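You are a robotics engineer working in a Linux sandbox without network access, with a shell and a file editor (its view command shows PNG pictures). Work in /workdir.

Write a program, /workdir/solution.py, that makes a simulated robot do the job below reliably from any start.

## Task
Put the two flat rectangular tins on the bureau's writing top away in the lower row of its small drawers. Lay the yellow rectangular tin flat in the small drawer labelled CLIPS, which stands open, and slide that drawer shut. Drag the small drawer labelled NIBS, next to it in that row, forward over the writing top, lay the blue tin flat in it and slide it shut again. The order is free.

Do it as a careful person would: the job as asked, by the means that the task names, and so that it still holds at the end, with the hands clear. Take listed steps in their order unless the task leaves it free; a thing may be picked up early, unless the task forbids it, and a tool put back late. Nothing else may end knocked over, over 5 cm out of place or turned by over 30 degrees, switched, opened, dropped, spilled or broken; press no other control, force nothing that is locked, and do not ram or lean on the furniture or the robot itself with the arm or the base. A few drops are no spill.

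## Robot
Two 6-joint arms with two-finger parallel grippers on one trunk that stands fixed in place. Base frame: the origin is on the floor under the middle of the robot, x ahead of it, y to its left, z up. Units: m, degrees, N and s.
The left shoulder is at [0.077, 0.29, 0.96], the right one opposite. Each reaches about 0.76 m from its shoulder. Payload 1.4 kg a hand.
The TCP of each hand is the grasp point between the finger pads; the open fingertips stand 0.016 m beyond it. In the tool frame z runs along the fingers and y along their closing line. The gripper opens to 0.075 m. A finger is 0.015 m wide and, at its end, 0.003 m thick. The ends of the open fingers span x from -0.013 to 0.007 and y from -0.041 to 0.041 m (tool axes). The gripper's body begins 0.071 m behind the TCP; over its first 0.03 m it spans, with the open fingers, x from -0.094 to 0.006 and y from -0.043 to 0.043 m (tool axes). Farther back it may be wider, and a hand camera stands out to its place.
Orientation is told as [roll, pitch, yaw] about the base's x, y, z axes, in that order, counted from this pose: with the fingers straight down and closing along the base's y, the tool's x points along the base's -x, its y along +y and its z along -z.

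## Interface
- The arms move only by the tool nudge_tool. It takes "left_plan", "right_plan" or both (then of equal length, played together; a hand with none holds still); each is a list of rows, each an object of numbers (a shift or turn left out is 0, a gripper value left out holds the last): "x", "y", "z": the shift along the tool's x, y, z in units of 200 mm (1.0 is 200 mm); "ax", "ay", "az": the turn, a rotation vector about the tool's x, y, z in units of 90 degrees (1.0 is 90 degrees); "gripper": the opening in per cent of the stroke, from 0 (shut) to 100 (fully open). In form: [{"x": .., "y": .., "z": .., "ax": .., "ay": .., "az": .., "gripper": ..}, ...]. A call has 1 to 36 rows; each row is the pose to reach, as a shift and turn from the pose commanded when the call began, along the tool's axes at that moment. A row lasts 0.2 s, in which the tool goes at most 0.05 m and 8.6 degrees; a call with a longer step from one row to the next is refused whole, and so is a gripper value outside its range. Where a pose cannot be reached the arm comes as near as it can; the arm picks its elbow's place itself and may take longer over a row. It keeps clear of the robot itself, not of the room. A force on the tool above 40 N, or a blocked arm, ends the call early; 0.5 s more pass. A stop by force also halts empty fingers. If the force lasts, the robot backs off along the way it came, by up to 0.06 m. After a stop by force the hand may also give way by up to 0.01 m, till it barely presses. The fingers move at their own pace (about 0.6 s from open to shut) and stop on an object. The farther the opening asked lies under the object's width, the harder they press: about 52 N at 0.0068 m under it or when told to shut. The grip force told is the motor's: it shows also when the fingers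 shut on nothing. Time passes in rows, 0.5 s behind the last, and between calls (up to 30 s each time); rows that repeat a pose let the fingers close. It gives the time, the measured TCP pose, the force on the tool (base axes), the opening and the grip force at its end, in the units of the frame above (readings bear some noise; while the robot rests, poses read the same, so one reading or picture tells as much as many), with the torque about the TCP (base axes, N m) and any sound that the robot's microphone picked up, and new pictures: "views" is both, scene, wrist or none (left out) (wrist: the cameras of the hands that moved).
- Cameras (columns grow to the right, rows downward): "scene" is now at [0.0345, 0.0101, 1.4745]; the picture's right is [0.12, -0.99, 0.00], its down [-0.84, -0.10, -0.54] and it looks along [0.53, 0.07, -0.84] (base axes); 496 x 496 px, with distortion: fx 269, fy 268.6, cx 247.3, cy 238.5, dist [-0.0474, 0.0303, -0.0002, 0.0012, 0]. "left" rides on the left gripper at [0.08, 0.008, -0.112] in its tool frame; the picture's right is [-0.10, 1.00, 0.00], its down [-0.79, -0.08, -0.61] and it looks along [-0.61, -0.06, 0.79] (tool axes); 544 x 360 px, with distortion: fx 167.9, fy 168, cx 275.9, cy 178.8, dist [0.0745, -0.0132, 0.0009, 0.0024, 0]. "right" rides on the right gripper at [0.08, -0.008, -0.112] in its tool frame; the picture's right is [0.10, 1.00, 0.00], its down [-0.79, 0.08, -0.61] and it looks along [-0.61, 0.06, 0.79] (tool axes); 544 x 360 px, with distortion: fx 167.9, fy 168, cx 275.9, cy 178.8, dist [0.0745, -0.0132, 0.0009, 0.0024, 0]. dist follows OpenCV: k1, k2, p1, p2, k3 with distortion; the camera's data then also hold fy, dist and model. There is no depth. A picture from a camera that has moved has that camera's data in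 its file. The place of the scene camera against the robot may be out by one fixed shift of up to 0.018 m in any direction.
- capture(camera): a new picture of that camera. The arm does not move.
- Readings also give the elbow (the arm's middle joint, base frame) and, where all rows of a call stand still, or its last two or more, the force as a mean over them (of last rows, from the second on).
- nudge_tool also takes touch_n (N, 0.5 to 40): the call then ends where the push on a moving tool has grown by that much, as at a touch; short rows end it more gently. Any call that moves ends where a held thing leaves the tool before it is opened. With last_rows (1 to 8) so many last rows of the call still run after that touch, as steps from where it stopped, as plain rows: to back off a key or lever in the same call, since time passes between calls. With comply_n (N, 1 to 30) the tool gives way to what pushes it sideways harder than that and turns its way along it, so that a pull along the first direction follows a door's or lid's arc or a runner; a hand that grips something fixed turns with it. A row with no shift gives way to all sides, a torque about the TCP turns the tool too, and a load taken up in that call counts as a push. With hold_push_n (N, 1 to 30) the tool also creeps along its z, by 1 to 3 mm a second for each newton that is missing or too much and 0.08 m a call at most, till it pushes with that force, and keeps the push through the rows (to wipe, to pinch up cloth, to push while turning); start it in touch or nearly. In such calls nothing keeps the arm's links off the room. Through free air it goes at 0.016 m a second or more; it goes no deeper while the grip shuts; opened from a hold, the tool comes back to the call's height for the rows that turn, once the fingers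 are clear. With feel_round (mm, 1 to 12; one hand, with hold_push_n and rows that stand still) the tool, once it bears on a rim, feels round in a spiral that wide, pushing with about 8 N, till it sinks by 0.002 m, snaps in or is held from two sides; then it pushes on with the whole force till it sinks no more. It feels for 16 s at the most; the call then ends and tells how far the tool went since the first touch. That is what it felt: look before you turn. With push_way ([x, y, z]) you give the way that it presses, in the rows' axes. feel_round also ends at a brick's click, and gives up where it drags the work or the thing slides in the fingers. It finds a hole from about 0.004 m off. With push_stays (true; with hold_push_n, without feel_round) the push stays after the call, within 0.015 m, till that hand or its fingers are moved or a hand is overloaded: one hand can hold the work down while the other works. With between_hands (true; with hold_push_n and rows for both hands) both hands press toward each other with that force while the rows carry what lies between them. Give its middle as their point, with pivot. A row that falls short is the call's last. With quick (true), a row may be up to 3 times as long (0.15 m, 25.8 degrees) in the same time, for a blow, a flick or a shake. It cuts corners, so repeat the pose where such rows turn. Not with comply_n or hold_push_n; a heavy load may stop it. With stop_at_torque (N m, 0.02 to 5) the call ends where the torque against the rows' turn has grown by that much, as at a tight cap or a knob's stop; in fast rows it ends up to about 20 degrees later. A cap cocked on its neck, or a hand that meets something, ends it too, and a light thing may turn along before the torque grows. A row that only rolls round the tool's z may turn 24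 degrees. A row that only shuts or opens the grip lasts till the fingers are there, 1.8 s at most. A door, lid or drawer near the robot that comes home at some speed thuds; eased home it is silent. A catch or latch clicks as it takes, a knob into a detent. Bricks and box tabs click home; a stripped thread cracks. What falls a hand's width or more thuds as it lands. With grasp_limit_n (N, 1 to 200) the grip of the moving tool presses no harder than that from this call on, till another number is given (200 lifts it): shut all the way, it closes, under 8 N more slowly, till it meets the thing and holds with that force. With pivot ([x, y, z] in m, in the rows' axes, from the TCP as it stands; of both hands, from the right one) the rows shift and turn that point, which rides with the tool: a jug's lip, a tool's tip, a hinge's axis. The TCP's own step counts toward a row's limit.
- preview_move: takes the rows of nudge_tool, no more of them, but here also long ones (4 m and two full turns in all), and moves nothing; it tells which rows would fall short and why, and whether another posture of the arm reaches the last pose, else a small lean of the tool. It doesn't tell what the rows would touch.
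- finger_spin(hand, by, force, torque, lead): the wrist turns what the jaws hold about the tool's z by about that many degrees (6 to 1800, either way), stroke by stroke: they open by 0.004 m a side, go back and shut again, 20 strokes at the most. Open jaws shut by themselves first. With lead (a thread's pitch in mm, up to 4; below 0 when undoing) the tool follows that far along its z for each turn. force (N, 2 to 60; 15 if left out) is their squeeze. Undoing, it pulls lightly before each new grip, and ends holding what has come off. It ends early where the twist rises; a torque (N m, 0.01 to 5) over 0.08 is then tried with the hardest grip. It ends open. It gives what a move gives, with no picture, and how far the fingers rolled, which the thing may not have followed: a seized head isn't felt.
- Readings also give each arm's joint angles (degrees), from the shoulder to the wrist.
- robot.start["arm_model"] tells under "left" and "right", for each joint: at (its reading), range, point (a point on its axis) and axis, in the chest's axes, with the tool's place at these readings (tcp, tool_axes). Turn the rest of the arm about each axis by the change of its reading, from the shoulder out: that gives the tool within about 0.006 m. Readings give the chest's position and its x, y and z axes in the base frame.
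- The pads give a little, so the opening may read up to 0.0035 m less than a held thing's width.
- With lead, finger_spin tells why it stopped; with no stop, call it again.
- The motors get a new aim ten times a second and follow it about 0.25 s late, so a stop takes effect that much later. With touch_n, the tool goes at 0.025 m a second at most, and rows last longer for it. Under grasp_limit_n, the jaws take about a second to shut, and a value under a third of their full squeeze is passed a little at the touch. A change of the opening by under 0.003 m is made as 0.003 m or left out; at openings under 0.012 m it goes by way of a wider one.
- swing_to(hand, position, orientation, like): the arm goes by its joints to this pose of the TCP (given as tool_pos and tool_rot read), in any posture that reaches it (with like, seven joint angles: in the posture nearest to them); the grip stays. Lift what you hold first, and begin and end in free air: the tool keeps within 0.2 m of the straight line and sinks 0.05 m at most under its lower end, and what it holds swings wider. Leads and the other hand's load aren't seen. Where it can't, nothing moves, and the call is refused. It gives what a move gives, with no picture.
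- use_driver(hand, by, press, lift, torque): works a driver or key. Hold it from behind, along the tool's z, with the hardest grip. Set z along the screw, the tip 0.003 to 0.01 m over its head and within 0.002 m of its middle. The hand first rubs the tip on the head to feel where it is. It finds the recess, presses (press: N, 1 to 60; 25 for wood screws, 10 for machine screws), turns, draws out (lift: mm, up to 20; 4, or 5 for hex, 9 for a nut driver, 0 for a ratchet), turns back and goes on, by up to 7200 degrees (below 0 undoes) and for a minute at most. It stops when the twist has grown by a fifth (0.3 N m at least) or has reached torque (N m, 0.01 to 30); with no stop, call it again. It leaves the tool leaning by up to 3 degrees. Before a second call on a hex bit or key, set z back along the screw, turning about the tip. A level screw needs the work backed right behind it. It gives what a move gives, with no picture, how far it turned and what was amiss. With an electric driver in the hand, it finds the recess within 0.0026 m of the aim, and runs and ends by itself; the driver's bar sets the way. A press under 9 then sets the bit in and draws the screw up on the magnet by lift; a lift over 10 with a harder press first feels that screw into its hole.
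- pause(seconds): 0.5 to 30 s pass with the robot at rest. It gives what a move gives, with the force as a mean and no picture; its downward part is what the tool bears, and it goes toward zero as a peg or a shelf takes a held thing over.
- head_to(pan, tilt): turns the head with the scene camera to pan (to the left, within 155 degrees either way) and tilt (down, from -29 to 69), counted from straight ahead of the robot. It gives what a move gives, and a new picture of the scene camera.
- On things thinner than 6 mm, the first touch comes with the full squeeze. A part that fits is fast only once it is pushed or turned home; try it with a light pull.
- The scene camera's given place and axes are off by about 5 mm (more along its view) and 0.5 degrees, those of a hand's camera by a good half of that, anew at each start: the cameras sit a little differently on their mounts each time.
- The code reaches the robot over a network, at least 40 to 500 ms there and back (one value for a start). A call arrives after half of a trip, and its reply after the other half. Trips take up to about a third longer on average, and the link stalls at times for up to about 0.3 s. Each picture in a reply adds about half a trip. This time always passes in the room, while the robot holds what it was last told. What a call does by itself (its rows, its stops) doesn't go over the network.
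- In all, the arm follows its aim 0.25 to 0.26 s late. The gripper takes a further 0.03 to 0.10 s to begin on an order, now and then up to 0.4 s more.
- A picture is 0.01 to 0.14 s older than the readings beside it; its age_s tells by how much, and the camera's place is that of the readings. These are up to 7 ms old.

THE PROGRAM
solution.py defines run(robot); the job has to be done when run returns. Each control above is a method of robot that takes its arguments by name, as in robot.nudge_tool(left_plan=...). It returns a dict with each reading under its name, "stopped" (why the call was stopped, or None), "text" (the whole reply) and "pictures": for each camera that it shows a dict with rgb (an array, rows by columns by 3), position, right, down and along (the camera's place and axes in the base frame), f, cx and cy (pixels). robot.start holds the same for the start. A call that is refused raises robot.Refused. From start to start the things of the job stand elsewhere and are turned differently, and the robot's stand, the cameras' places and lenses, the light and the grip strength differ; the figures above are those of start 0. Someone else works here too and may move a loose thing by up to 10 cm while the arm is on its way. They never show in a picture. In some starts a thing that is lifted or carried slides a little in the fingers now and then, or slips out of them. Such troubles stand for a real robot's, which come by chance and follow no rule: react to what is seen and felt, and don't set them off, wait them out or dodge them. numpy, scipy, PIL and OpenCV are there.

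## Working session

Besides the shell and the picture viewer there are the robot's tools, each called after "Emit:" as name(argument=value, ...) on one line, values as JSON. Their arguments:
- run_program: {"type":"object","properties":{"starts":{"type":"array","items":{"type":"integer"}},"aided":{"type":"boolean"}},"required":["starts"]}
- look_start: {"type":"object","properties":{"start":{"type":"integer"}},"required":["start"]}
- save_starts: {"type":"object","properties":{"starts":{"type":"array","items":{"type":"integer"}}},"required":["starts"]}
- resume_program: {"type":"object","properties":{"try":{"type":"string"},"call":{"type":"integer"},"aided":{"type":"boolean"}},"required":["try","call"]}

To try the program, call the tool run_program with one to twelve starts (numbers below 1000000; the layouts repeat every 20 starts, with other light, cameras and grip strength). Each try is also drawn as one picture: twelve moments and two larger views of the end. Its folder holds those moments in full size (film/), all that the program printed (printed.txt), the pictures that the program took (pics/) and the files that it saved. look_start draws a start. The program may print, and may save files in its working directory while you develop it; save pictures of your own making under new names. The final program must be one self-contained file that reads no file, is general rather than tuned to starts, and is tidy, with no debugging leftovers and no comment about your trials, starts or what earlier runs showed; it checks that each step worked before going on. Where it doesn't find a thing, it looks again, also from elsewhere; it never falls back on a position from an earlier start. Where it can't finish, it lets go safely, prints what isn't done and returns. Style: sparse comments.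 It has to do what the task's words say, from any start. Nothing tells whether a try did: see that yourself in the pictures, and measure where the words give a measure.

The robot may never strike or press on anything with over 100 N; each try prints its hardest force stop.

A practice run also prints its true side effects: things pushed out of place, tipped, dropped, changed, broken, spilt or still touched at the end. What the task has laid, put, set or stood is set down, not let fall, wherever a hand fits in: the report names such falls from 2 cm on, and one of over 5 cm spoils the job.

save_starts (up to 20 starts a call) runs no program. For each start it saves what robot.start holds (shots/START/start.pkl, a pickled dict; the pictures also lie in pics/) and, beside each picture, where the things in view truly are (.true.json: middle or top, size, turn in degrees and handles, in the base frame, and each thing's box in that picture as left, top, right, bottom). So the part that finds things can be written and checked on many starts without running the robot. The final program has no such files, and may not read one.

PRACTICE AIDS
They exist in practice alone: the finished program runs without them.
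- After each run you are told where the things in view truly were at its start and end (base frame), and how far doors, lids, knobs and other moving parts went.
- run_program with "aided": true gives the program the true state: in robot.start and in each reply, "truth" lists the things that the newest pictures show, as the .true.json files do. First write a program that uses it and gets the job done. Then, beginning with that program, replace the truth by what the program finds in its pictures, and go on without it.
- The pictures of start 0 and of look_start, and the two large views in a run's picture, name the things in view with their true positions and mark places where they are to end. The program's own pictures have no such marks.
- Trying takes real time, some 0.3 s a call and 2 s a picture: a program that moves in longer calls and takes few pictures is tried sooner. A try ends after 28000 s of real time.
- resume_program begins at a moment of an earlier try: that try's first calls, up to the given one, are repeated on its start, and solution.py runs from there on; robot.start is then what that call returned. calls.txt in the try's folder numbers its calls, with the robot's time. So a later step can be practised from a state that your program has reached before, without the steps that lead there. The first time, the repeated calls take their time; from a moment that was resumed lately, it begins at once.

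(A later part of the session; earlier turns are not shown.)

```bash
cd /workdir/dev && cat p2_see.py
```

```text
from p1_model import *  # BUILD-DROP


# ---------------------------------------------------------------- pictures

class View:
    """A picture with its lens and the pose that is told for its camera."""

    def __init__(self, picture):
        self.rgb = np.asarray(picture["rgb"], np.float32)
        u, _, v = np.linalg.svd(np.array([picture["right"], picture["down"], picture["along"]]).T)
        self.T = pose(picture["position"], u @ v)
        self.focus = np.array([picture["f"], picture.get("fy", picture["f"])])
        self.centre = np.array([picture["cx"], picture["cy"]])
        self.dist = np.array(picture.get("dist", np.zeros(5)), float)
        self.free = np.ones(self.rgb.shape[:2], np.float32)

    def pixels(self, points):
        depth = np.maximum(points[..., 2], 1e-3)
        x, y = points[..., 0] / depth + 1e3 * (points[..., 2] <= 1e-3), points[..., 1] / depth
        r = np.minimum(x * x + y * y, 4.0)
        k1, k2, p1, p2, k3 = self.dist
        gain = 1 + r * (k1 + r * (k2 + r * k3)) + 2 * (p1 * np.clip(y, -2, 2) + p2 * np.clip(x, -2, 2))
        return np.stack([x * gain + p2 * r, y * gain + p1 * r], -1) * self.focus + self.centre

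    def shows(self, uv):
        return sample(self.free, uv) > 0.99

    def mix(self, red, green, blue, blur=0.7):
        return cv2.GaussianBlur(self.rgb @ np.float32([red, green, blue]), (0, 0), blur)

    def paper(self, blur=0.7):
        """High on labels, on their ink as on their paper, and low on wood."""
        return self.mix(-1, 0, 1.37, blur)


def sample(image, uv):
    flat = np.clip(uv, -9, 9999).reshape(-1, 2).astype(np.float32)
    padded = np.pad(flat, ((0, -len(flat) % 1024), (0, 0))).reshape(-1, 1024, 2)
    values = cv2.remap(image, padded, None, cv2.INTER_LINEAR)
    return values.reshape((-1,) + image.shape[2:])[:len(flat)].reshape(uv.shape[:-1] + image.shape[2:])


def hidden(eye, points, boxes):
    eye = eye[..., None, :]
    result = np.zeros((points - eye).shape[:-1], bool)
    for box in np.reshape(boxes, (-1, 3, 2)):
        s = (box - eye[..., None]) / (points - eye + 1e-9)[..., None]
        enter, leave = s.min(-1).max(-1), s.max(-1).min(-1)
        result |= (enter < leave) & (enter < 0.985) & (leave > 0)
    return result


def detail(camera, points, normal):
    """Grows with the number of pixels that a patch at each point takes up."""
    sight = camera[..., None, :3, 3] - points
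    return np.maximum(sight @ normal, 0) / np.linalg.norm(sight, axis=-1) ** 3


def search(score, spread, count=400, rounds=5, seed=0):
    """The best parameters near zero, by drawing ever closer round the best ones so far."""
    rng = np.random.default_rng(seed)
    best, width = np.zeros((1, len(spread))), 1.0
    for _ in range(rounds):
        drawn = best[rng.integers(len(best), size=count)] + rng.normal(size=(count, len(spread))) * spread * width
        drawn = np.vstack([best, drawn])
        best, width = drawn[np.argsort(-score(drawn))[:8]], width * 0.55
    return best[0]


def fit_edges(view, image, place, start, covariance, reaches, contrast, first=None, slack=0.0):
    """Fits a model to the edges of a picture that are brighter inside than outside.

    place(parameters) gives points on the model's edges, points further along them and points
    outside them, in the camera's frame. Reaches count in pixels, or in slack metres where that is more.
    Returns the parameters, their covariance and the edges found.
    """
    p, prior = np.array(start if first is None else first, float), np.linalg.inv(covariance)
    steps = np.sqrt(np.diag(covariance)) * 0.01
    for reach in reaches:
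        points = place(p)
        uv, ahead, outside = view.pixels(points)
        unit = np.maximum(slack * view.focus[0] / np.maximum(points[0, :, 2:], 0.04), 1)
        normal = (ahead - uv)[:, ::-1] * [1, -1]
        normal *= (np.sign(((outside - uv) * normal).sum(1)) / (np.linalg.norm(normal, axis=1) + 1e-9))[:, None]
        offsets = np.arange(-reach - 1.5, reach + 1.6, 0.5)
        track = uv[:, None] + (normal * unit)[:, None] * offsets[:, None]
        profile = sample(image, track)
        drop = profile[:, :-4] - profile[:, 4:]
        peaks = drop[:, 1:-1] * (drop[:, 1:-1] >= np.maximum(drop[:, :-2], drop[:, 2:]))
        at = 1 + np.argmax(peaks * np.exp(-0.35 * (offsets[3:-3] / reach) ** 2), axis=1)
        before, peak, after = (drop[np.arange(len(uv)), at + k] for k in (-1, 0, 1))
        miss = offsets[at + 2] + 0.25 * np.clip((after - before) / np.maximum(2 * peak - before - after, 1e-6), -2, 2)
        good = view.shows(track).all(1) & (peak > contrast) & (peak >= np.maximum(before, after))
        J = np.stack([((view.pixels(place(p + d)[0]) - uv) * normal / unit).sum(1) / d.sum() for d in np.diag(steps)], 1)
        move = np.zeros(len(p))
        for scale in (reach, reach / 2, reach / 4, reach / 4):
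            weight = good * np.minimum(peak / (3 * contrast), 1) / (1 + ((miss - J @ move) / max(scale, 0.5)) ** 2) ** 2
            information = prior + (J.T * weight) @ J
            move = np.linalg.solve(information, (J.T * weight) @ miss - prior @ (p - start))
        p = p + move
    return p, np.linalg.inv(information), good & (abs(miss - J @ move) < 1)


# ---------------------------------------------------------------- the bureau's labels

def label_edges(slid):
    """Points on the rims of the eight labels, points further along the rims and points outside them."""
    rim = [((0, s, side), (0, 0, side)) for s in np.linspace(-0.88, 0.88, 9) for side in (1, -1)]
    rim += [((0, side, s), (0, side, 0)) for s in np.linspace(-0.55, 0.55, 3) for side in (1, -1)]
    points, outward = np.array(rim).transpose(1, 0, 2)
    middles = np.array([(0.0, y, z) for z in LABEL_Z for y in (0.15, 0, -0.15, -0.3)])
    middles[:2, 0] = -np.asarray(slid)
    points = (middles[:, None] + points * (0, *LABEL_HALF)).reshape(-1, 3)
    outward = np.tile(outward, (8, 1))
    return np.stack([points, points + 0.002 * np.cross(outward, (1, 0, 0)), points + 0.004 * outward])


def contrast_along(view, image, inside, outside):
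    """How much brighter the picture is at the inside points, and where it shows both kinds."""
    uv = view.pixels(np.stack([inside, outside]))
    values = sample(image, uv)
    return values[0] - values[1], view.shows(uv).all(0)


def find_bureau(view):
    """The bureau's pose from a head picture, and the number of its labels that are seen there."""
    image, cell = view.paper(), 0.005
    xs, ys = np.arange(0.25, 1.1, cell), np.arange(-0.9, 0.9, cell)
    plane = np.stack(np.meshgrid(xs, ys, [0], indexing="ij"), -1)[:, :, 0]
    best, found = -1, None
    for yaw in range(-180, 180, 3):
        frame, total = pose(view.T[:3, 3] * (1, 1, 0), turn(2, yaw)), 0
        for z in LABEL_Z:
            uv = view.pixels(apply(inverse(view.T) @ shifted(frame, z * UP), plane))
            flat = sample(image, uv)
            bar, gap = cv2.blur(flat, (15, 1)), cv2.blur(flat, (5, 1))
            around = np.max([np.roll(bar, 6, 0), np.roll(bar, -6, 0), np.roll(gap, 15, 1), np.roll(gap, -15, 1)], 0)
            label = np.sqrt(np.clip(bar - around, 0, 40) * cv2.erode(sample(view.free, uv), np.ones((5, 19))))
            total += sum(np.roll(label, -round(y / cell), 1) for y in (0.15, 0, -0.15, -0.3))
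            if z == LABEL_Z[0]:
                total += np.roll(label, (round(TRAVEL / cell), -30), (0, 1)) - np.roll(label, -30, 1)
        if total.max() > best:
            best, found = total.max(), frame @ pose(plane.reshape(-1, 3)[total.argmax()], np.eye(3))
    edges = label_edges((TRAVEL, 0))

    def bureau(p):
        return found @ pose((p[0], p[1], 0), turn(2, p[2]))

    p, _, agree = fit_edges(view, image, lambda p: apply(inverse(view.T) @ bureau(p), edges),
                            np.zeros(3), np.diag([0.01, 0.01, 2]) ** 2, (2, 2), 4)
    return bureau(p), int((agree.reshape(8, -1).mean(1) > 0.55).sum())


# ---------------------------------------------------------------- the hand in its own picture

def hand_outline(gap):
    """Convex parts that cover the hand."""
    fingers = np.split(finger_points(gap), 2)
    blocks = [((0.007, -0.094), 0.024 + gap / 2, (-0.06, -0.071)), ((0.007, -0.094), 0.045, (-0.064, -0.09)),
              ((-0.014, -0.07), 0.03, (-0.09, -0.16))]
    return fingers + [np.c_[tuple(grid(x, (-y, y), z))] for x, y, z in blocks]


def blank_out(view, parts, grow):
    covered = np.zeros(view.free.shape, np.uint8)
    for points in parts:
        cv2.fillConvexPoly(covered, cv2.convexHull(view.pixels(points).round().astype(np.int32)), 1)
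    view.free *= 1 - cv2.dilate(covered, cv2.getStructuringElement(cv2.MORPH_ELLIPSE, (2 * grow + 1,) * 2))


def fit_mount(view, mount, side):
    """Where a hand's camera truly sits on the tool, from the outline of the open fingers."""
    def outline(step):
        outer, inner = np.linspace(-0.052, 0.012, 17) + step, np.linspace(-0.026, 0.011, 12) + step
        back = np.interp(inner, [-0.035, 0.002, 0.012], [-0.041, -0.0175, -0.008])
        one = np.vstack([np.c_[0.007 + 0 * outer, FULL_GAP / 2 + finger_section(outer)[1], outer],
                         np.c_[back, FULL_GAP / 2 + 0 * inner, inner]])
        slide = [(0.007, side * y + step, -0.0642) for y in np.linspace(0.006, 0.02, 5)]
        return np.vstack([one, one * (1, -1, 1), slide])

    outward = np.repeat([(0, 1, 0), (0, -1, 0), (0, -1, 0), (0, 1, 0), (0, 0, 1)], [17, 12, 17, 12, 5], 0)
    edges = np.stack([outline(0), outline(0.0005), outline(0) + 0.002 * outward])
    image, spread = view.mix(-2, 0, 1), np.array([0.003, 0.003, 0.004, 0.25, 0.25, 0.25])

    def score(p):
        to_camera = inverse(mount @ from_twist(p))
        contrast, _ = contrast_along(view, image, apply(to_camera, 2 * edges[0] - edges[2]), apply(to_camera, edges[2]))
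        return np.clip(contrast, -60, 60).mean(1)

    first = search(score, spread * (1.3, 1.3, 1.3, 0, 0, 0))
    p, _, agree = fit_edges(view, image, lambda p: apply(inverse(mount @ from_twist(p)), edges),
                            np.zeros(6), np.diag(spread) ** 2, (4, 3, 2), 15, first)
    return mount @ from_twist(p), agree.mean()


# ---------------------------------------------------------------- the tins

def tint(view, camera, colour):
    """How yellow or dark blue each pixel is against the wood of the writing top."""
    x, y = grid(np.linspace(-0.27, -0.01, 14), np.linspace(-0.38, 0.23, 30))
    uv = view.pixels(apply(inverse(camera), np.c_[x, y, 0 * x + TOP]))
    uv = uv[view.shows(uv)]
    wood = np.median(sample(view.rgb, uv) if len(uv) > 30 else view.rgb[view.free > 0], 0) + 1
    more, less = np.eye(3)[[1, 2] if colour == "yellow" else [2, 0]] / wood
    hue = 180 * view.mix(*(more - less)) / (view.mix(*(more + less)) + 1.5)
    return hue if colour == "yellow" else hue + 28 * np.clip(0.9 - view.mix(*less), 0, 1)


def cast(T, rays):
    """Which rays meet the paint and which the label of a tin that has the pose T in the camera's frame."""
    eyes = inverse(T)[..., :3, 3:].astype(np.float32)
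    ways = np.swapaxes(T[..., :3, :3], -1, -2).astype(np.float32) @ rays.T + np.float32(1e-9)
    middle, half = -eyes / ways, abs(np.float32(TIN_HALF - 0.0003)[:, None] / ways)
    enter = (middle - half).max(-2)
    hit = enter < (middle + half).min(-2)
    x, y, z = np.moveaxis(eyes + ways * enter[..., None, :], -2, 0)
    label = hit & (abs(x) < 0.0085) & (abs(y) < 0.0175) & (z > 0.006)
    return hit & ~label, label


def fit_tin(view, image, camera, place, spread, screens):
    """Fits place(parameters), a tin's pose, to the tinted patch round it.

    Also gives the share of the tin that is in view, how well patch and paint overlap, and how plain the label is.
    A tin that is upside down shows paint in the label's place.
    """
    p, scatter = np.zeros(len(spread)), np.random.default_rng(0).uniform(-2, 2, (40, len(spread)))
    for width in (spread, np.minimum(spread, np.where(spread < 0.1, 0.003, 6))):
        points = apply(inverse(camera) @ place(p + scatter * width), 1.15 * TIN_POINTS[::3]).reshape(-1, 3)
        ahead = np.clip(points[:, :2] / np.maximum(points[:, 2:], 0.02), -2, 2)
        rays = np.c_[tuple(grid(*np.linspace(ahead.min(0), ahead.max(0), 40).T, [1]))].astype(np.float32)
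        uv = view.pixels(rays)
        shown = view.shows(uv) & ~screened(camera, rays, place(p), screens)
        values = sample(image, uv)
        if (values[shown] > 22).sum() < 20:
            return p, 0.0, 0.0, 0.0
        low, high = np.percentile(values[shown], 25), np.median(values[shown & (values > 22)])
        middle = (min(low, high - 16) + high) / 2
        weight = np.clip((values - middle) / (0.6 * (high - middle)), -0.7, 1)[shown]

        def score(step):
            paint, label = cast(inverse(camera) @ place(p + step), rays[shown])
            stray = 0.0005 * abs(weight).sum() * (((p + step) / spread) ** 2).sum(1)
            return paint @ weight + np.maximum(-0.5 * label @ weight, label @ weight) - stray

        p = p + search(score, width, 200, 6)
    paint, label = cast(inverse(camera) @ place(p), rays)
    seen, paint, label = shown[paint].mean() if paint.any() else 0.0, paint[shown], label[shown]
    paint |= label & (label @ weight > 0)
    overlap = (paint & (weight > 0)).sum() / max((paint | (weight > 0)).sum(), 1)
    return p, seen, overlap, high - np.median(values[shown][label]) if label.sum() > 15 else np.inf


def screened(camera, rays, tin, screens):
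    """Which rays meet a screen before they reach the middle plane of a tin."""
    ways, eye, up = rays @ camera[:3, :3].T, camera[:3, 3], tin[:3, 2]
    reach = np.clip(((tin[:3, 3] - eye) @ up) / (ways @ up + 1e-9), 0, None)
    far = np.linalg.norm(tin[:3, 3] - eye) / np.linalg.norm(ways, axis=1)
    return hidden(eye, eye + ways * np.clip(reach, far - 0.025, far + 0.02)[:, None], screens)


def lying_tin(view, image, camera, guess, spread, screens, least_label):
    """The pose of a tin that lies flat near guess, and how well it is seen there."""
    def lying(p):
        return shifted(guess, p * (1, 1, 0)) @ pose(np.zeros(3), turn(2, p[..., 2]))

    p, seen, overlap, label = fit_tin(view, image, camera, lying, np.array(spread), screens)
    trace("    fit", lying(p)[:2, 3] * 1000, np.round([seen * 100, overlap * 100, label]))  # BUILD-DROP
    tin = lying(p)
    plain = overlap > 0.55 if label > least_label else overlap > 0.84 and seen > 0.8 and tin[1, 3] > OTHER_THINGS_BOX[3]
    return tin, overlap * seen * (plain and detail(camera, tin[None, :3, 3], UP)[0] > 2.8)


def find_tin(view, camera, colour, screens, guess=None):
    """The pose of a tin that lies flat on the writing top, or None."""
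    image = tint(view, camera, colour)
    found = [(None, 0.35)]
    if guess is not None:
        found.append(lying_tin(view, image, camera, guess, (0.005, 0.005, 6), screens, -9))
        if found[-1][1] > 0.6:
            return found[-1][0]
    (x0, x1), (y0, y1) = TOP_X, TOP_Y
    xs, ys = np.arange(x0, x1, 0.004), np.arange(y0, y1, 0.004)
    plane = np.c_[tuple(grid(xs, ys, [TOP + 0.011]))]
    uv = view.pixels(apply(inverse(camera), plane))
    shown = view.shows(uv) & ~hidden(camera[:3, 3], plane, screens)
    flat = (np.clip(sample(image, uv), 0, 45) * shown).reshape(len(xs), -1)
    heat = (cv2.GaussianBlur(flat, (0, 0), 3.5) - 0.7 * cv2.GaussianBlur(flat, (0, 0), 10)).ravel()
    while heat.max() > 5 and len(found) < 7:
        middle = np.append(plane[heat.argmax(), :2], TOP + TIN_HALF[2])
        heat[np.linalg.norm(plane - middle, axis=1) < 0.05] = 0
        tin, quality = lying_tin(view, image, camera, pose(middle, np.eye(3)), (0.013, 0.013, 70), screens, 12)
        found.append((tin, quality * (x0 < tin[0, 3] < x1 and y0 < tin[1, 3] < y1)))
    trace("    found", colour, [round(float(f[1]), 2) for f in found[1:]])  # BUILD-DROP
    return max(found, key=lambda entry: entry[1])[0]


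def drawer_opening(view, camera, name, screens):
    """How far a drawer stands out, from its label; None where the label isn't seen well."""
    image, index = view.paper(), list(COLUMN).index(name)
    edges = label_edges((0, 0)).reshape(3, 8, -1, 3)[:, index]
    slid = np.arange(-0.002, TRAVEL + 0.006, 0.001)
    rims, beside = (e - slid[:, None, None] * (1, 0, 0) for e in edges[::2])
    contrast, seen = contrast_along(view, image, *apply(inverse(camera), np.stack([2 * rims - beside, beside])))
    seen &= ~hidden(camera[:3, 3], rims.reshape(-1, 3), screens).reshape(seen.shape)
    best = np.argmax((np.clip(contrast, -20, 20) * seen).sum(1))
    if seen[best].mean() < 0.4:
        return None
    p, doubt, agree = fit_edges(view, image, lambda p: apply(inverse(camera), edges[:, seen[best]] - p),
                                np.array([slid[best], 0, 0]), np.diag([0.006, 0.001, 0.001]) ** 2, (4, 3, 2), 6, slack=0.0007)
    return float(p[0]) if agree.mean() > 0.7 and doubt[0, 0] < 0.0018 ** 2 else None


def oblongs(values, shown):
    """The sides of the bright oblong patches in a picture, with the brightness of the ground and of the patches."""
    ground, top = np.median(values[shown]), np.sort(values[shown])[-150]
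    bright = (shown & (values > 0.55 * ground + 0.45 * top)).astype(np.uint8)
    bright = cv2.morphologyEx(bright, cv2.MORPH_CLOSE, np.ones((3, 3)))
    for outline in cv2.findContours(bright, cv2.RETR_EXTERNAL, cv2.CHAIN_APPROX_SIMPLE)[0]:
        short, long = sorted(cv2.minAreaRect(outline)[1])
        if cv2.contourArea(outline) > 0.82 * short * long:
            yield short, long, ground, top


def lies_inside(view, camera, colour, screens):
    """Whether a drawer shows a tin's label, or its bare underside, in its true size at the height of a flat tin."""
    xs, ys = np.arange(-0.1, 0.04, 0.001), COLUMN[DRAWER_OF[colour]] + np.arange(-0.062, 0.062, 0.001)
    plane = np.c_[tuple(grid(xs, ys, [FLOOR + 2 * TIN_HALF[2]]))]
    uv = view.pixels(apply(inverse(camera), plane)).reshape(len(xs), -1, 2)
    shown = view.shows(uv) & ~hidden(camera[:3, 3], plane, screens).reshape(len(xs), -1)
    shown = cv2.erode(shown.astype(np.uint8), np.ones((5, 5))) > 0
    if shown.sum() < 1500:
        return False
    white, paint = sample(view.mix(0, 0, 1, 0.5), uv), sample(tint(view, camera, colour), uv)
    return (any(12 < a < 20 and 29 < b < 38 and top > 1.8 * wood + 12 for a, b, wood, top in oblongs(white, shown))
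            or any(38 < a < 54 and b < 70 and top > wood + 10 for a, b, wood, top in oblongs(paint, shown)))
```

Emit:
run_program(starts=[59,79,68,88,67,63,64,76,77,78])

```text
start 59: the program ran to its end; ended at 409 s after 201 calls; force stops 0; side effects: none; picture: runs/023_start59/film.png
truly, at the start (base frame, m): paper clip tin middle [0.694, -0.299, 0.782], turned -165.0 degrees; pigeon clips top [0.686, -0.44, 0.794], turned -90.0 degrees; clips drawer middle [0.686, -0.408, 0.812], slid to 0.112 (shut 0.0, open 0.112); nibs drawer middle [0.536, -0.52, 0.812], slid to 0.0 (shut 0.0, open 0.112); nib tin middle [0.594, -0.275, 0.782], turned -153.0 degrees; beeswax tin middle [0.27, -0.396, 0.787], turned 180.0 degrees; coins drawer middle [0.236, -0.52, 0.897], slid to 0.0 (shut 0.0, open 0.112); polishing block middle [0.332, -0.266, 0.792], turned -170.0 degrees; recipes drawer middle [0.386, -0.52, 0.897], slid to 0.0 (shut 0.0, open 0.112); spare keys drawer middle [0.236, -0.52, 0.812], slid to 0.0 (shut 0.0, open 0.112); sealing wax drawer middle [0.386, -0.52, 0.812], slid to 0.0 (shut 0.0, open 0.112); jams tin middle [0.392, -0.551, 1.051], turned 178.0 degrees; receipts drawer middle [0.536, -0.52, 0.897], slid to 0.0 (shut 0.0, open 0.112); soups tin middle [0.528, -0.55, 1.051], turned -175.0 degrees; right cookbook cupboard door middle [0.308, -0.454, 1.287], turned to 0.0 degrees (shut 0.0, open 100.0); top bureau drawer middle [0.46, -0.357, 0.648], slid to 0.0 (shut 0.0, open 0.304)
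truly, at the end (base frame, m): clips drawer middle [0.686, -0.52, 0.812], slid to -0.0 (shut 0.0, open 0.112); nibs drawer middle [0.536, -0.52, 0.812], slid to -0.0 (shut 0.0, open 0.112); polishing block middle [0.332, -0.266, 0.792], turned -170.0 degrees; beeswax tin middle [0.27, -0.396, 0.787], turned 180.0 degrees; recipes drawer middle [0.386, -0.52, 0.897], slid to 0.0 (shut 0.0, open 0.112); jams tin middle [0.392, -0.551, 1.051], turned 178.0 degrees; sealing wax drawer middle [0.386, -0.52, 0.812], slid to 0.0 (shut 0.0, open 0.112); spare keys drawer middle [0.236, -0.52, 0.812], slid to 0.0 (shut 0.0, open 0.112); right cookbook cupboard door middle [0.308, -0.454, 1.287], turned to 0.0 degrees (shut 0.0, open 100.0); receipts drawer middle [0.536, -0.52, 0.897], slid to 0.0 (shut 0.0, open 0.112); mocha cup middle [0.341, -0.536, 1.307], turned 129.0 degrees; top bureau drawer middle [0.46, -0.357, 0.648], slid to 0.0 (shut 0.0, open 0.304); mocha cup middle [0.447, -0.54, 1.307], turned 130.0 degrees; cakes tin middle [0.654, -0.553, 1.051], turned 176.0 degrees; left cookbook cupboard door middle [0.612, -0.454, 1.287], turned to 0.0 degrees (shut 0.0, open 100.0); bills drawer middle [0.686, -0.52, 0.897], slid to 0.0 (shut 0.0, open 0.112)
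truly, parts that move: clips drawer slides from 0 (shut) to 112 (open) mm: 112 at the start, -0 to 112 on the way, -0 at the end; nibs drawer slides from 0 (shut) to 112 (open) mm: 0 at the start, 0 to 112 on the way, -0 at the end; coins drawer slides from 0 (shut) to 112 (open) mm: 0 at the start, 0 to 0 on the way, 0 at the end; recipes drawer slides from 0 (shut) to 112 (open) mm: 0 at the start, 0 to 0 on the way, 0 at the end; spare keys drawer slides from 0 (shut) to 112 (open) mm: 0 at the start, 0 to 0 on the way, 0 at the end; sealing wax drawer slides from 0 (shut) to 112 (open) mm: 0 at the start, 0 to 0 on the way, 0 at the end; receipts drawer slides from 0 (shut) to 112 (open) mm: 0 at the start, 0 to 0 on the way, 0 at the end; right cookbook cupboard door turns from 0 (shut) to 100 (open) degrees: 0 at the start, 0 to 0 on the way, 0 at the end

start 79: the program ran to its end; ended at 408 s after 199 calls; force stops 0; side effects: none; picture: runs/023_start79/film.png
truly, at the start (base frame, m): paper clip tin middle [0.694, -0.299, 0.782], turned -165.0 degrees; pigeon clips top [0.686, -0.44, 0.794], turned -90.0 degrees; clips drawer middle [0.686, -0.408, 0.812], slid to 0.112 (shut 0.0, open 0.112); nibs drawer middle [0.536, -0.52, 0.812], slid to 0.0 (shut 0.0, open 0.112); nib tin middle [0.594, -0.275, 0.782], turned -153.0 degrees; polishing block middle [0.332, -0.266, 0.792], turned -170.0 degrees; beeswax tin middle [0.27, -0.396, 0.787], turned 180.0 degrees; bread tin middle [0.266, -0.552, 1.051], turned 167.0 degrees; coins drawer middle [0.236, -0.52, 0.897], slid to 0.0 (shut 0.0, open 0.112); recipes drawer middle [0.386, -0.52, 0.897], slid to 0.0 (shut 0.0, open 0.112); jams tin middle [0.392, -0.551, 1.051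], turned 178.0 degrees; spare keys drawer middle [0.236, -0.52, 0.812], slid to 0.0 (shut 0.0, open 0.112); right cookbook cupboard door middle [0.308, -0.454, 1.287], turned to 0.0 degrees (shut 0.0, open 100.0); sealing wax drawer middle [0.386, -0.52, 0.812], slid to 0.0 (shut 0.0, open 0.112); receipts drawer middle [0.536, -0.52, 0.897], slid to 0.0 (shut 0.0, open 0.112); mocha cup middle [0.341, -0.536, 1.307], turned 129.0 degrees
truly, at the end (base frame, m): clips drawer middle [0.686, -0.52, 0.812], slid to -0.0 (shut 0.0, open 0.112); nibs drawer middle [0.536, -0.52, 0.812], slid to -0.0 (shut 0.0, open 0.112); polishing block middle [0.332, -0.266, 0.792], turned -170.0 degrees; beeswax tin middle [0.27, -0.396, 0.787], turned 180.0 degrees; recipes drawer middle [0.386, -0.52, 0.897], slid to 0.0 (shut 0.0, open 0.112); jams tin middle [0.392, -0.551, 1.051], turned 178.0 degrees; bread tin middle [0.266, -0.552, 1.051], turned 167.0 degrees; coins drawer middle [0.236, -0.52, 0.897], slid to 0.0 (shut 0.0, open 0.112); sealing wax drawer middle [0.386, -0.52, 0.812], slid to 0.0 (shut 0.0, open 0.112); spare keys drawer middle [0.236, -0.52, 0.812], slid to 0.0 (shut 0.0, open 0.112); right cookbook cupboard door middle [0.308, -0.454, 1.287], turned to 0.0 degrees (shut 0.0, open 100.0); receipts drawer middle [0.536, -0.52, 0.897], slid to 0.0 (shut 0.0, open 0.112); mocha cup middle [0.341, -0.536, 1.307], turned 129.0 degrees; top bureau drawer middle [0.46, -0.357, 0.648], slid to 0.0 (shut 0.0, open 0.304); mocha cup middle [0.447, -0.54, 1.307], turned 130.0 degrees; cakes tin middle [0.654, -0.553, 1.051], turned 176.0 degrees
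truly, parts that move: clips drawer slides from 0 (shut) to 112 (open) mm: 112 at the start, -0 to 112 on the way, -0 at the end; nibs drawer slides from 0 (shut) to 112 (open) mm: 0 at the start, 0 to 112 on the way, -0 at the end; coins drawer slides from 0 (shut) to 112 (open) mm: 0 at the start, 0 to 0 on the way, 0 at the end; recipes drawer slides from 0 (shut) to 112 (open) mm: 0 at the start, 0 to 0 on the way, 0 at the end; spare keys drawer slides from 0 (shut) to 112 (open) mm: 0 at the start, 0 to 0 on the way, 0 at the end; right cookbook cupboard door turns from 0 (shut) to 100 (open) degrees: 0 at the start, 0 to 0 on the way, 0 at the end; sealing wax drawer slides from 0 (shut) to 112 (open) mm: 0 at the start, 0 to 0 on the way, 0 at the end; receipts drawer slides from 0 (shut) to 112 (open) mm: 0 at the start, 0 to 0 on the way, 0 at the end

start 68: the program ran to its end; ended at 282 s after 126 calls; force stops 0; side effects: none; picture: runs/023_start68/film.png
truly, at the start (base frame, m): paper clip tin middle [0.572, -0.406, 0.782], turned -164.0 degrees; pigeon clips top [0.686, -0.54, 0.794], turned -90.0 degrees; clips drawer middle [0.686, -0.508, 0.812], slid to 0.112 (shut 0.0, open 0.112); nibs drawer middle [0.536, -0.62, 0.812], slid to 0.0 (shut 0.0, open 0.112); nib tin middle [0.538, -0.322, 0.782], turned 115.0 degrees; polishing block middle [0.27, -0.403, 0.792], turned -170.0 degrees; beeswax tin middle [0.27, -0.496, 0.787], turned 180.0 degrees; coins drawer middle [0.236, -0.62, 0.897], slid to 0.0 (shut 0.0, open 0.112); recipes drawer middle [0.386, -0.62, 0.897], slid to 0.0 (shut 0.0, open 0.112); spare keys drawer middle [0.236, -0.62, 0.812], slid to 0.0 (shut 0.0, open 0.112); sealing wax drawer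 middle [0.386, -0.62, 0.812], slid to 0.0 (shut 0.0, open 0.112); jams tin middle [0.392, -0.651, 1.051], turned 178.0 degrees; receipts drawer middle [0.536, -0.62, 0.897], slid to 0.0 (shut 0.0, open 0.112); top bureau drawer middle [0.46, -0.457, 0.648], slid to 0.0 (shut 0.0, open 0.304); right cookbook cupboard door middle [0.308, -0.554, 1.287], turned to 0.0 degrees (shut 0.0, open 100.0); mocha cup middle [0.341, -0.636, 1.307], turned 129.0 degrees
truly, at the end (base frame, m): paper clip tin middle [0.688, -0.624, 0.8], turned -165.0 degrees; clips drawer middle [0.686, -0.62, 0.812], slid to -0.0 (shut 0.0, open 0.112); nibs drawer middle [0.536, -0.62, 0.812], slid to -0.0 (shut 0.0, open 0.112); polishing block middle [0.27, -0.403, 0.792], turned -170.0 degrees; beeswax tin middle [0.27, -0.496, 0.787], turned 180.0 degrees; recipes drawer middle [0.386, -0.62, 0.897], slid to 0.0 (shut 0.0, open 0.112); jams tin middle [0.392, -0.651, 1.051], turned 178.0 degrees; bread tin middle [0.266, -0.652, 1.051], turned 167.0 degrees; right cookbook cupboard door middle [0.308, -0.554, 1.287], turned to 0.0 degrees (shut 0.0, open 100.0); sealing wax drawer middle [0.386, -0.62, 0.812], slid to 0.0 (shut 0.0, open 0.112); receipts drawer middle [0.536, -0.62, 0.897], slid to 0.0 (shut 0.0, open 0.112); top bureau drawer middle [0.46, -0.457, 0.648], slid to 0.0 (shut 0.0, open 0.304)
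truly, parts that move: clips drawer slides from 0 (shut) to 112 (open) mm: 112 at the start, -0 to 112 on the way, -0 at the end; nibs drawer slides from 0 (shut) to 112 (open) mm: 0 at the start, 0 to 112 on the way, -0 at the end; coins drawer slides from 0 (shut) to 112 (open) mm: 0 at the start, 0 to 0 on the way, 0 at the end; recipes drawer slides from 0 (shut) to 112 (open) mm: 0 at the start, 0 to 0 on the way, 0 at the end; spare keys drawer slides from 0 (shut) to 112 (open) mm: 0 at the start, 0 to 0 on the way, 0 at the end; sealing wax drawer slides from 0 (shut) to 112 (open) mm: 0 at the start, 0 to 0 on the way, 0 at the end; receipts drawer slides from 0 (shut) to 112 (open) mm: 0 at the start, 0 to 0 on the way, 0 at the end; top bureau drawer slides from 0 (shut) to 304 (open) mm: 0 at the start, 0 to 0 on the way, 0 at the end

start 88: the program ran to its end; ended at 366 s after 137 calls; force stops 0; side effects: none; picture: runs/023_start88/film.png
truly, at the start (base frame, m): paper clip tin middle [0.572, -0.406, 0.782], turned -164.0 degrees; clips drawer middle [0.686, -0.508, 0.812], slid to 0.112 (shut 0.0, open 0.112); nibs drawer middle [0.536, -0.62, 0.812], slid to 0.0 (shut 0.0, open 0.112); nib tin middle [0.538, -0.322, 0.782], turned 115.0 degrees; polishing block middle [0.27, -0.403, 0.792], turned -170.0 degrees; beeswax tin middle [0.27, -0.496, 0.787], turned 180.0 degrees; coins drawer middle [0.236, -0.62, 0.897], slid to 0.0 (shut 0.0, open 0.112); bread tin middle [0.266, -0.652, 1.051], turned 167.0 degrees; recipes drawer middle [0.386, -0.62, 0.897], slid to 0.0 (shut 0.0, open 0.112); spare keys drawer middle [0.236, -0.62, 0.812], slid to 0.0 (shut 0.0, open 0.112); jams tin middle [0.392, -0.651, 1.051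], turned 178.0 degrees; right cookbook cupboard door middle [0.308, -0.554, 1.287], turned to 0.0 degrees (shut 0.0, open 100.0); sealing wax drawer middle [0.386, -0.62, 0.812], slid to 0.0 (shut 0.0, open 0.112); top bureau drawer middle [0.46, -0.457, 0.648], slid to 0.0 (shut 0.0, open 0.304); receipts drawer middle [0.536, -0.62, 0.897], slid to 0.0 (shut 0.0, open 0.112)
truly, at the end (base frame, m): paper clip tin middle [0.694, -0.626, 0.8], turned -172.0 degrees; clips drawer middle [0.686, -0.62, 0.812], slid to -0.0 (shut 0.0, open 0.112); nibs drawer middle [0.536, -0.62, 0.812], slid to -0.0 (shut 0.0, open 0.112); nib tin middle [0.544, -0.635, 0.8], turned 0.0 degrees; polishing block middle [0.27, -0.403, 0.792], turned -170.0 degrees; beeswax tin middle [0.27, -0.496, 0.787], turned 180.0 degrees; recipes drawer middle [0.386, -0.62, 0.897], slid to 0.0 (shut 0.0, open 0.112); jams tin middle [0.392, -0.651, 1.051], turned 178.0 degrees; bread tin middle [0.266, -0.652, 1.051], turned 167.0 degrees; right cookbook cupboard door middle [0.308, -0.554, 1.287], turned to 0.0 degrees (shut 0.0, open 100.0); sealing wax drawer middle [0.386, -0.62, 0.812], slid to 0.0 (shut 0.0, open 0.112); receipts drawer middle [0.536, -0.62, 0.897], slid to 0.0 (shut 0.0, open 0.112); top bureau drawer middle [0.46, -0.457, 0.648], slid to 0.0 (shut 0.0, open 0.304)
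truly, parts that move: clips drawer slides from 0 (shut) to 112 (open) mm: 112 at the start, -0 to 112 on the way, -0 at the end; nibs drawer slides from 0 (shut) to 112 (open) mm: 0 at the start, 0 to 108.6 on the way, -0 at the end; coins drawer slides from 0 (shut) to 112 (open) mm: 0 at the start, 0 to 0 on the way, 0 at the end; recipes drawer slides from 0 (shut) to 112 (open) mm: 0 at the start, 0 to 0 on the way, 0 at the end; spare keys drawer slides from 0 (shut) to 112 (open) mm: 0 at the start, 0 to 0 on the way, 0 at the end; right cookbook cupboard door turns from 0 (shut) to 100 (open) degrees: 0 at the start, 0 to 0 on the way, 0 at the end; sealing wax drawer slides from 0 (shut) to 112 (open) mm: 0 at the start, 0 to 0 on the way, 0 at the end; top bureau drawer slides from 0 (shut) to 304 (open) mm: 0 at the start, 0 to 0 on the way, 0 at the end

start 67: the program ran to its end; ended at 322 s after 132 calls; force stops 0; side effects: none; picture: runs/023_start67/film.png
truly, at the start (base frame, m): paper clip tin middle [0.559, -0.271, 0.782], turned -48.0 degrees; clips drawer middle [0.632, -0.44, 0.812], slid to 0.112 (shut 0.0, open 0.112); nibs drawer middle [0.605, -0.625, 0.812], slid to 0.0 (shut 0.0, open 0.112); nib tin middle [0.442, -0.407, 0.782], turned 120.0 degrees; polishing block middle [0.255, -0.651, 0.792], turned -125.0 degrees; beeswax tin middle [0.33, -0.725, 0.787], turned -135.0 degrees; top bureau drawer middle [0.436, -0.563, 0.648], slid to 0.0 (shut 0.0, open 0.304); recipes drawer middle [0.499, -0.731, 0.897], slid to 0.0 (shut 0.0, open 0.112); receipts drawer middle [0.605, -0.625, 0.897], slid to 0.0 (shut 0.0, open 0.112); sealing wax drawer middle [0.499, -0.731, 0.812], slid to 0.0 (shut 0.0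, open 0.112); soups tin middle [0.621, -0.652, 1.051], turned -130.0 degrees; coins drawer middle [0.393, -0.837, 0.897], slid to 0.0 (shut 0.0, open 0.112); bills drawer middle [0.711, -0.519, 0.897], slid to 0.0 (shut 0.0, open 0.112); bread tin middle [0.437, -0.839, 1.051], turned -148.0 degrees; spare keys drawer middle [0.393, -0.837, 0.812], slid to 0.0 (shut 0.0, open 0.112); cakes tin middle [0.712, -0.565, 1.051], turned -139.0 degrees
truly, at the end (base frame, m): paper clip tin middle [0.726, -0.563, 0.8], turned -119.0 degrees; clips drawer middle [0.711, -0.519, 0.812], slid to -0.0 (shut 0.0, open 0.112); nibs drawer middle [0.605, -0.625, 0.812], slid to -0.0 (shut 0.0, open 0.112); nib tin middle [0.614, -0.628, 0.8], turned 46.0 degrees; left cookbook cupboard door middle [0.612, -0.525, 1.287], turned to 0.0 degrees (shut 0.0, open 100.0); receipts drawer middle [0.605, -0.625, 0.897], slid to 0.0 (shut 0.0, open 0.112)
truly, parts that move: clips drawer slides from 0 (shut) to 112 (open) mm: 112 at the start, -0 to 112 on the way, -0 at the end; nibs drawer slides from 0 (shut) to 112 (open) mm: 0 at the start, 0 to 112 on the way, -0 at the end; top bureau drawer slides from 0 (shut) to 304 (open) mm: 0 at the start, 0 to 0 on the way, 0 at the end; recipes drawer slides from 0 (shut) to 112 (open) mm: 0 at the start, 0 to 0 on the way, 0 at the end; receipts drawer slides from 0 (shut) to 112 (open) mm: 0 at the start, 0 to 0 on the way, 0 at the end; sealing wax drawer slides from 0 (shut) to 112 (open) mm: 0 at the start, 0 to 0 on the way, 0 at the end; coins drawer slides from 0 (shut) to 112 (open) mm: 0 at the start, 0 to 0 on the way, 0 at the end; bills drawer slides from 0 (shut) to 112 (open) mm: 0 at the start, 0 to 0 on the way,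 0 at the end

start 63: the program ran to its end; ended at 485 s after 198 calls; force stops 0; side effects: none; picture: runs/023_start63/film.png
truly, at the start (base frame, m): paper clip tin middle [0.513, 0.133, 0.782], turned -138.0 degrees; clips drawer middle [0.708, 0.086, 0.812], slid to 0.112 (shut 0.0, open 0.112); nibs drawer middle [0.82, -0.064, 0.812], slid to 0.0 (shut 0.0, open 0.112); nib tin middle [0.516, 0.013, 0.782], turned 65.0 degrees; polishing block middle [0.566, -0.315, 0.792], turned -80.0 degrees; label pad middle [0.65, 0.5, 0.807], turned 0.0 degrees
truly, at the end (base frame, m): clips drawer middle [0.82, 0.086, 0.812], slid to -0.0 (shut 0.0, open 0.112); nibs drawer middle [0.82, -0.064, 0.812], slid to -0.0 (shut 0.0, open 0.112); nib tin middle [0.827, -0.083, 0.8], turned 82.0 degrees; polishing block middle [0.566, -0.315, 0.792], turned -80.0 degrees; beeswax tin middle [0.696, -0.33, 0.787], turned -90.0 degrees
truly, parts that move: clips drawer slides from 0 (shut) to 112 (open) mm: 112 at the start, -0 to 112 on the way, -0 at the end; nibs drawer slides from 0 (shut) to 112 (open) mm: 0 at the start, 0 to 112 on the way, -0 at the end; top bureau drawer slides from 0 (shut) to 304 (open) mm: 0 at the start, 0 to 0 on the way, 0 at the end; receipts drawer slides from 0 (shut) to 112 (open) mm: 0 at the start, 0 to 0 on the way, 0 at the end; bills drawer slides from 0 (shut) to 112 (open) mm: 0 at the start, 0 to 0 on the way, 0 at the end; recipes drawer slides from 0 (shut) to 112 (open) mm: 0 at the start, 0 to 0 on the way, 0 at the end; sealing wax drawer slides from 0 (shut) to 112 (open) mm: 0 at the start, 0 to 0 on the way, 0 at the end; left cookbook cupboard door turns from 0 (shut) to 100 (open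) degrees: 0 at the start, 0 to 0 on the way, 0 at the end

start 64: the program ran to its end; ended at 367 s after 166 calls; force stops 0; side effects: none; picture: runs/023_start64/film.png
truly, at the start (base frame, m): paper clip tin middle [0.601, 0.07, 0.782], turned 77.0 degrees; clips drawer middle [0.708, 0.086, 0.812], slid to 0.112 (shut 0.0, open 0.112); nibs drawer middle [0.82, -0.064, 0.812], slid to 0.0 (shut 0.0, open 0.112); nib tin middle [0.576, -0.091, 0.782], turned 5.0 degrees; polishing block middle [0.536, -0.33, 0.792], turned -80.0 degrees
truly, at the end (base frame, m): clips drawer middle [0.82, 0.086, 0.812], slid to -0.0 (shut 0.0, open 0.112); nibs drawer middle [0.82, -0.064, 0.812], slid to -0.0 (shut 0.0, open 0.112); nib tin middle [0.837, -0.078, 0.8], turned -91.0 degrees; polishing block middle [0.536, -0.33, 0.792], turned -80.0 degrees; beeswax tin middle [0.696, -0.33, 0.787], turned -90.0 degrees; label pad middle [0.65, 0.5, 0.807], turned 0.0 degrees
truly, parts that move: clips drawer slides from 0 (shut) to 112 (open) mm: 112 at the start, -0 to 112 on the way, -0 at the end; nibs drawer slides from 0 (shut) to 112 (open) mm: 0 at the start, 0 to 110 on the way, -0 at the end; top bureau drawer slides from 0 (shut) to 304 (open) mm: 0 at the start, 0 to 0 on the way, 0 at the end; receipts drawer slides from 0 (shut) to 112 (open) mm: 0 at the start, 0 to 0 on the way, 0 at the end; bills drawer slides from 0 (shut) to 112 (open) mm: 0 at the start, 0 to 0 on the way, 0 at the end; recipes drawer slides from 0 (shut) to 112 (open) mm: 0 at the start, 0 to 0 on the way, 0 at the end; sealing wax drawer slides from 0 (shut) to 112 (open) mm: 0 at the start, 0 to 0 on the way, 0 at the end; left cookbook cupboard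 door turns from 0 (shut) to 100 (open) degrees: 0 at the start, 0 to 0 on the way, 0 at the end

start 76: the program ran to its end; ended at 281 s after 124 calls; force stops 0; side effects: none; picture: runs/023_start76/film.png
truly, at the start (base frame, m): paper clip tin middle [0.532, 0.044, 0.782], turned -88.0 degrees; pigeon clips top [0.74, 0.086, 0.794], turned 0.0 degrees; clips drawer middle [0.708, 0.086, 0.812], slid to 0.112 (shut 0.0, open 0.112); nibs drawer middle [0.82, -0.064, 0.812], slid to 0.0 (shut 0.0, open 0.112); nib tin middle [0.553, -0.034, 0.782], turned 56.0 degrees; polishing block middle [0.566, -0.282, 0.792], turned -80.0 degrees
truly, at the end (base frame, m): clips drawer middle [0.82, 0.086, 0.812], slid to -0.0 (shut 0.0, open 0.112); nibs drawer middle [0.82, -0.064, 0.812], slid to -0.0 (shut 0.0, open 0.112); nib tin middle [0.825, -0.081, 0.8], turned 73.0 degrees; polishing block middle [0.566, -0.282, 0.792], turned -80.0 degrees; beeswax tin middle [0.696, -0.33, 0.787], turned -90.0 degrees; label pad middle [0.65, 0.5, 0.807], turned 0.0 degrees
truly, parts that move: clips drawer slides from 0 (shut) to 112 (open) mm: 112 at the start, -0 to 112 on the way, -0 at the end; nibs drawer slides from 0 (shut) to 112 (open) mm: 0 at the start, 0 to 112 on the way, -0 at the end; bills drawer slides from 0 (shut) to 112 (open) mm: 0 at the start, 0 to 0 on the way, 0 at the end; receipts drawer slides from 0 (shut) to 112 (open) mm: 0 at the start, 0 to 0 on the way, 0 at the end; top bureau drawer slides from 0 (shut) to 304 (open) mm: 0 at the start, 0 to 0 on the way, 0 at the end; recipes drawer slides from 0 (shut) to 112 (open) mm: 0 at the start, 0 to 0 on the way, 0 at the end; sealing wax drawer slides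 from 0 (shut) to 112 (open) mm: 0 at the start, 0 to 0 on the way, 0 at the end; left cookbook cupboard door turns from 0 (shut) to 100 (open) degrees: 0 at the start, 0 to 0 on the way, 0 at the end

start 77: the program ran to its end; ended at 312 s after 144 calls; force stops 0; side effects: none; picture: runs/023_start77/film.png
truly, at the start (base frame, m): paper clip tin middle [0.574, 0.121, 0.782], turned 62.0 degrees; pigeon clips top [0.74, 0.086, 0.794], turned 0.0 degrees; clips drawer middle [0.708, 0.086, 0.812], slid to 0.112 (shut 0.0, open 0.112); nibs drawer middle [0.82, -0.064, 0.812], slid to 0.0 (shut 0.0, open 0.112); nib tin middle [0.527, -0.039, 0.782], turned -70.0 degrees
truly, at the end (base frame, m): clips drawer middle [0.82, 0.086, 0.812], slid to -0.0 (shut 0.0, open 0.112); nibs drawer middle [0.82, -0.064, 0.812], slid to -0.0 (shut 0.0, open 0.112); nib tin middle [0.83, -0.077, 0.8], turned -104.0 degrees; polishing block middle [0.605, -0.33, 0.792], turned -80.0 degrees; beeswax tin middle [0.696, -0.33, 0.787], turned -90.0 degrees; label pad middle [0.65, 0.5, 0.807], turned 0.0 degrees
truly, parts that move: clips drawer slides from 0 (shut) to 112 (open) mm: 112 at the start, -0 to 112 on the way, -0 at the end; nibs drawer slides from 0 (shut) to 112 (open) mm: 0 at the start, 0 to 112 on the way, -0 at the end; bills drawer slides from 0 (shut) to 112 (open) mm: 0 at the start, 0 to 0 on the way, 0 at the end; receipts drawer slides from 0 (shut) to 112 (open) mm: 0 at the start, 0 to 0 on the way, 0 at the end; left cookbook cupboard door turns from 0 (shut) to 100 (open) degrees: 0 at the start, 0 to 0 on the way, 0 at the end; recipes drawer slides from 0 (shut) to 112 (open) mm: 0 at the start, 0 to 0 on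 the way, 0 at the end; top bureau drawer slides from 0 (shut) to 304 (open) mm: 0 at the start, 0 to 0 on the way, 0 at the end; sealing wax drawer slides from 0 (shut) to 112 (open) mm: 0 at the start, 0 to 0 on the way, 0 at the end

start 78: the program ran to its end; ended at 314 s after 143 calls; force stops 0; side effects: none; picture: runs/023_start78/film.png
truly, at the start (base frame, m): paper clip tin middle [0.558, 0.077, 0.782], turned 159.0 degrees; clips drawer middle [0.708, 0.086, 0.812], slid to 0.112 (shut 0.0, open 0.112); nibs drawer middle [0.82, -0.064, 0.812], slid to 0.0 (shut 0.0, open 0.112); nib tin middle [0.547, -0.084, 0.782], turned 26.0 degrees; polishing block middle [0.566, -0.285, 0.792], turned -80.0 degrees; label pad middle [0.65, 0.5, 0.807], turned 0.0 degrees
truly, at the end (base frame, m): clips drawer middle [0.82, 0.086, 0.812], slid to -0.0 (shut 0.0, open 0.112); nibs drawer middle [0.82, -0.064, 0.812], slid to -0.0 (shut 0.0, open 0.112); nib tin middle [0.825, -0.075, 0.8], turned 82.0 degrees; polishing block middle [0.566, -0.285, 0.792], turned -80.0 degrees; beeswax tin middle [0.696, -0.33, 0.787], turned -90.0 degrees; label pad middle [0.65, 0.5, 0.807], turned 0.0 degrees
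truly, parts that move: clips drawer slides from 0 (shut) to 112 (open) mm: 112 at the start, -0 to 112 on the way, -0 at the end; nibs drawer slides from 0 (shut) to 112 (open) mm: 0 at the start, 0 to 112 on the way, -0 at the end; bills drawer slides from 0 (shut) to 112 (open) mm: 0 at the start, 0 to 0 on the way, 0 at the end; receipts drawer slides from 0 (shut) to 112 (open) mm: 0 at the start, 0 to 0 on the way, 0 at the end; top bureau drawer slides from 0 (shut) to 304 (open) mm: 0 at the start, 0 to 0 on the way, 0 at the end; recipes drawer slides from 0 (shut) to 112 (open) mm: 0 at the start, 0 to 0 on the way, 0 at the end; sealing wax drawer slides from 0 (shut) to 112 (open) mm: 0 at the start, 0 to 0 on the way, 0 at the end; left cookbook cupboard door turns from 0 (shut) to 100 (open) degrees: 0 at the start, 0 to 0 on the way, 0 at the end
```

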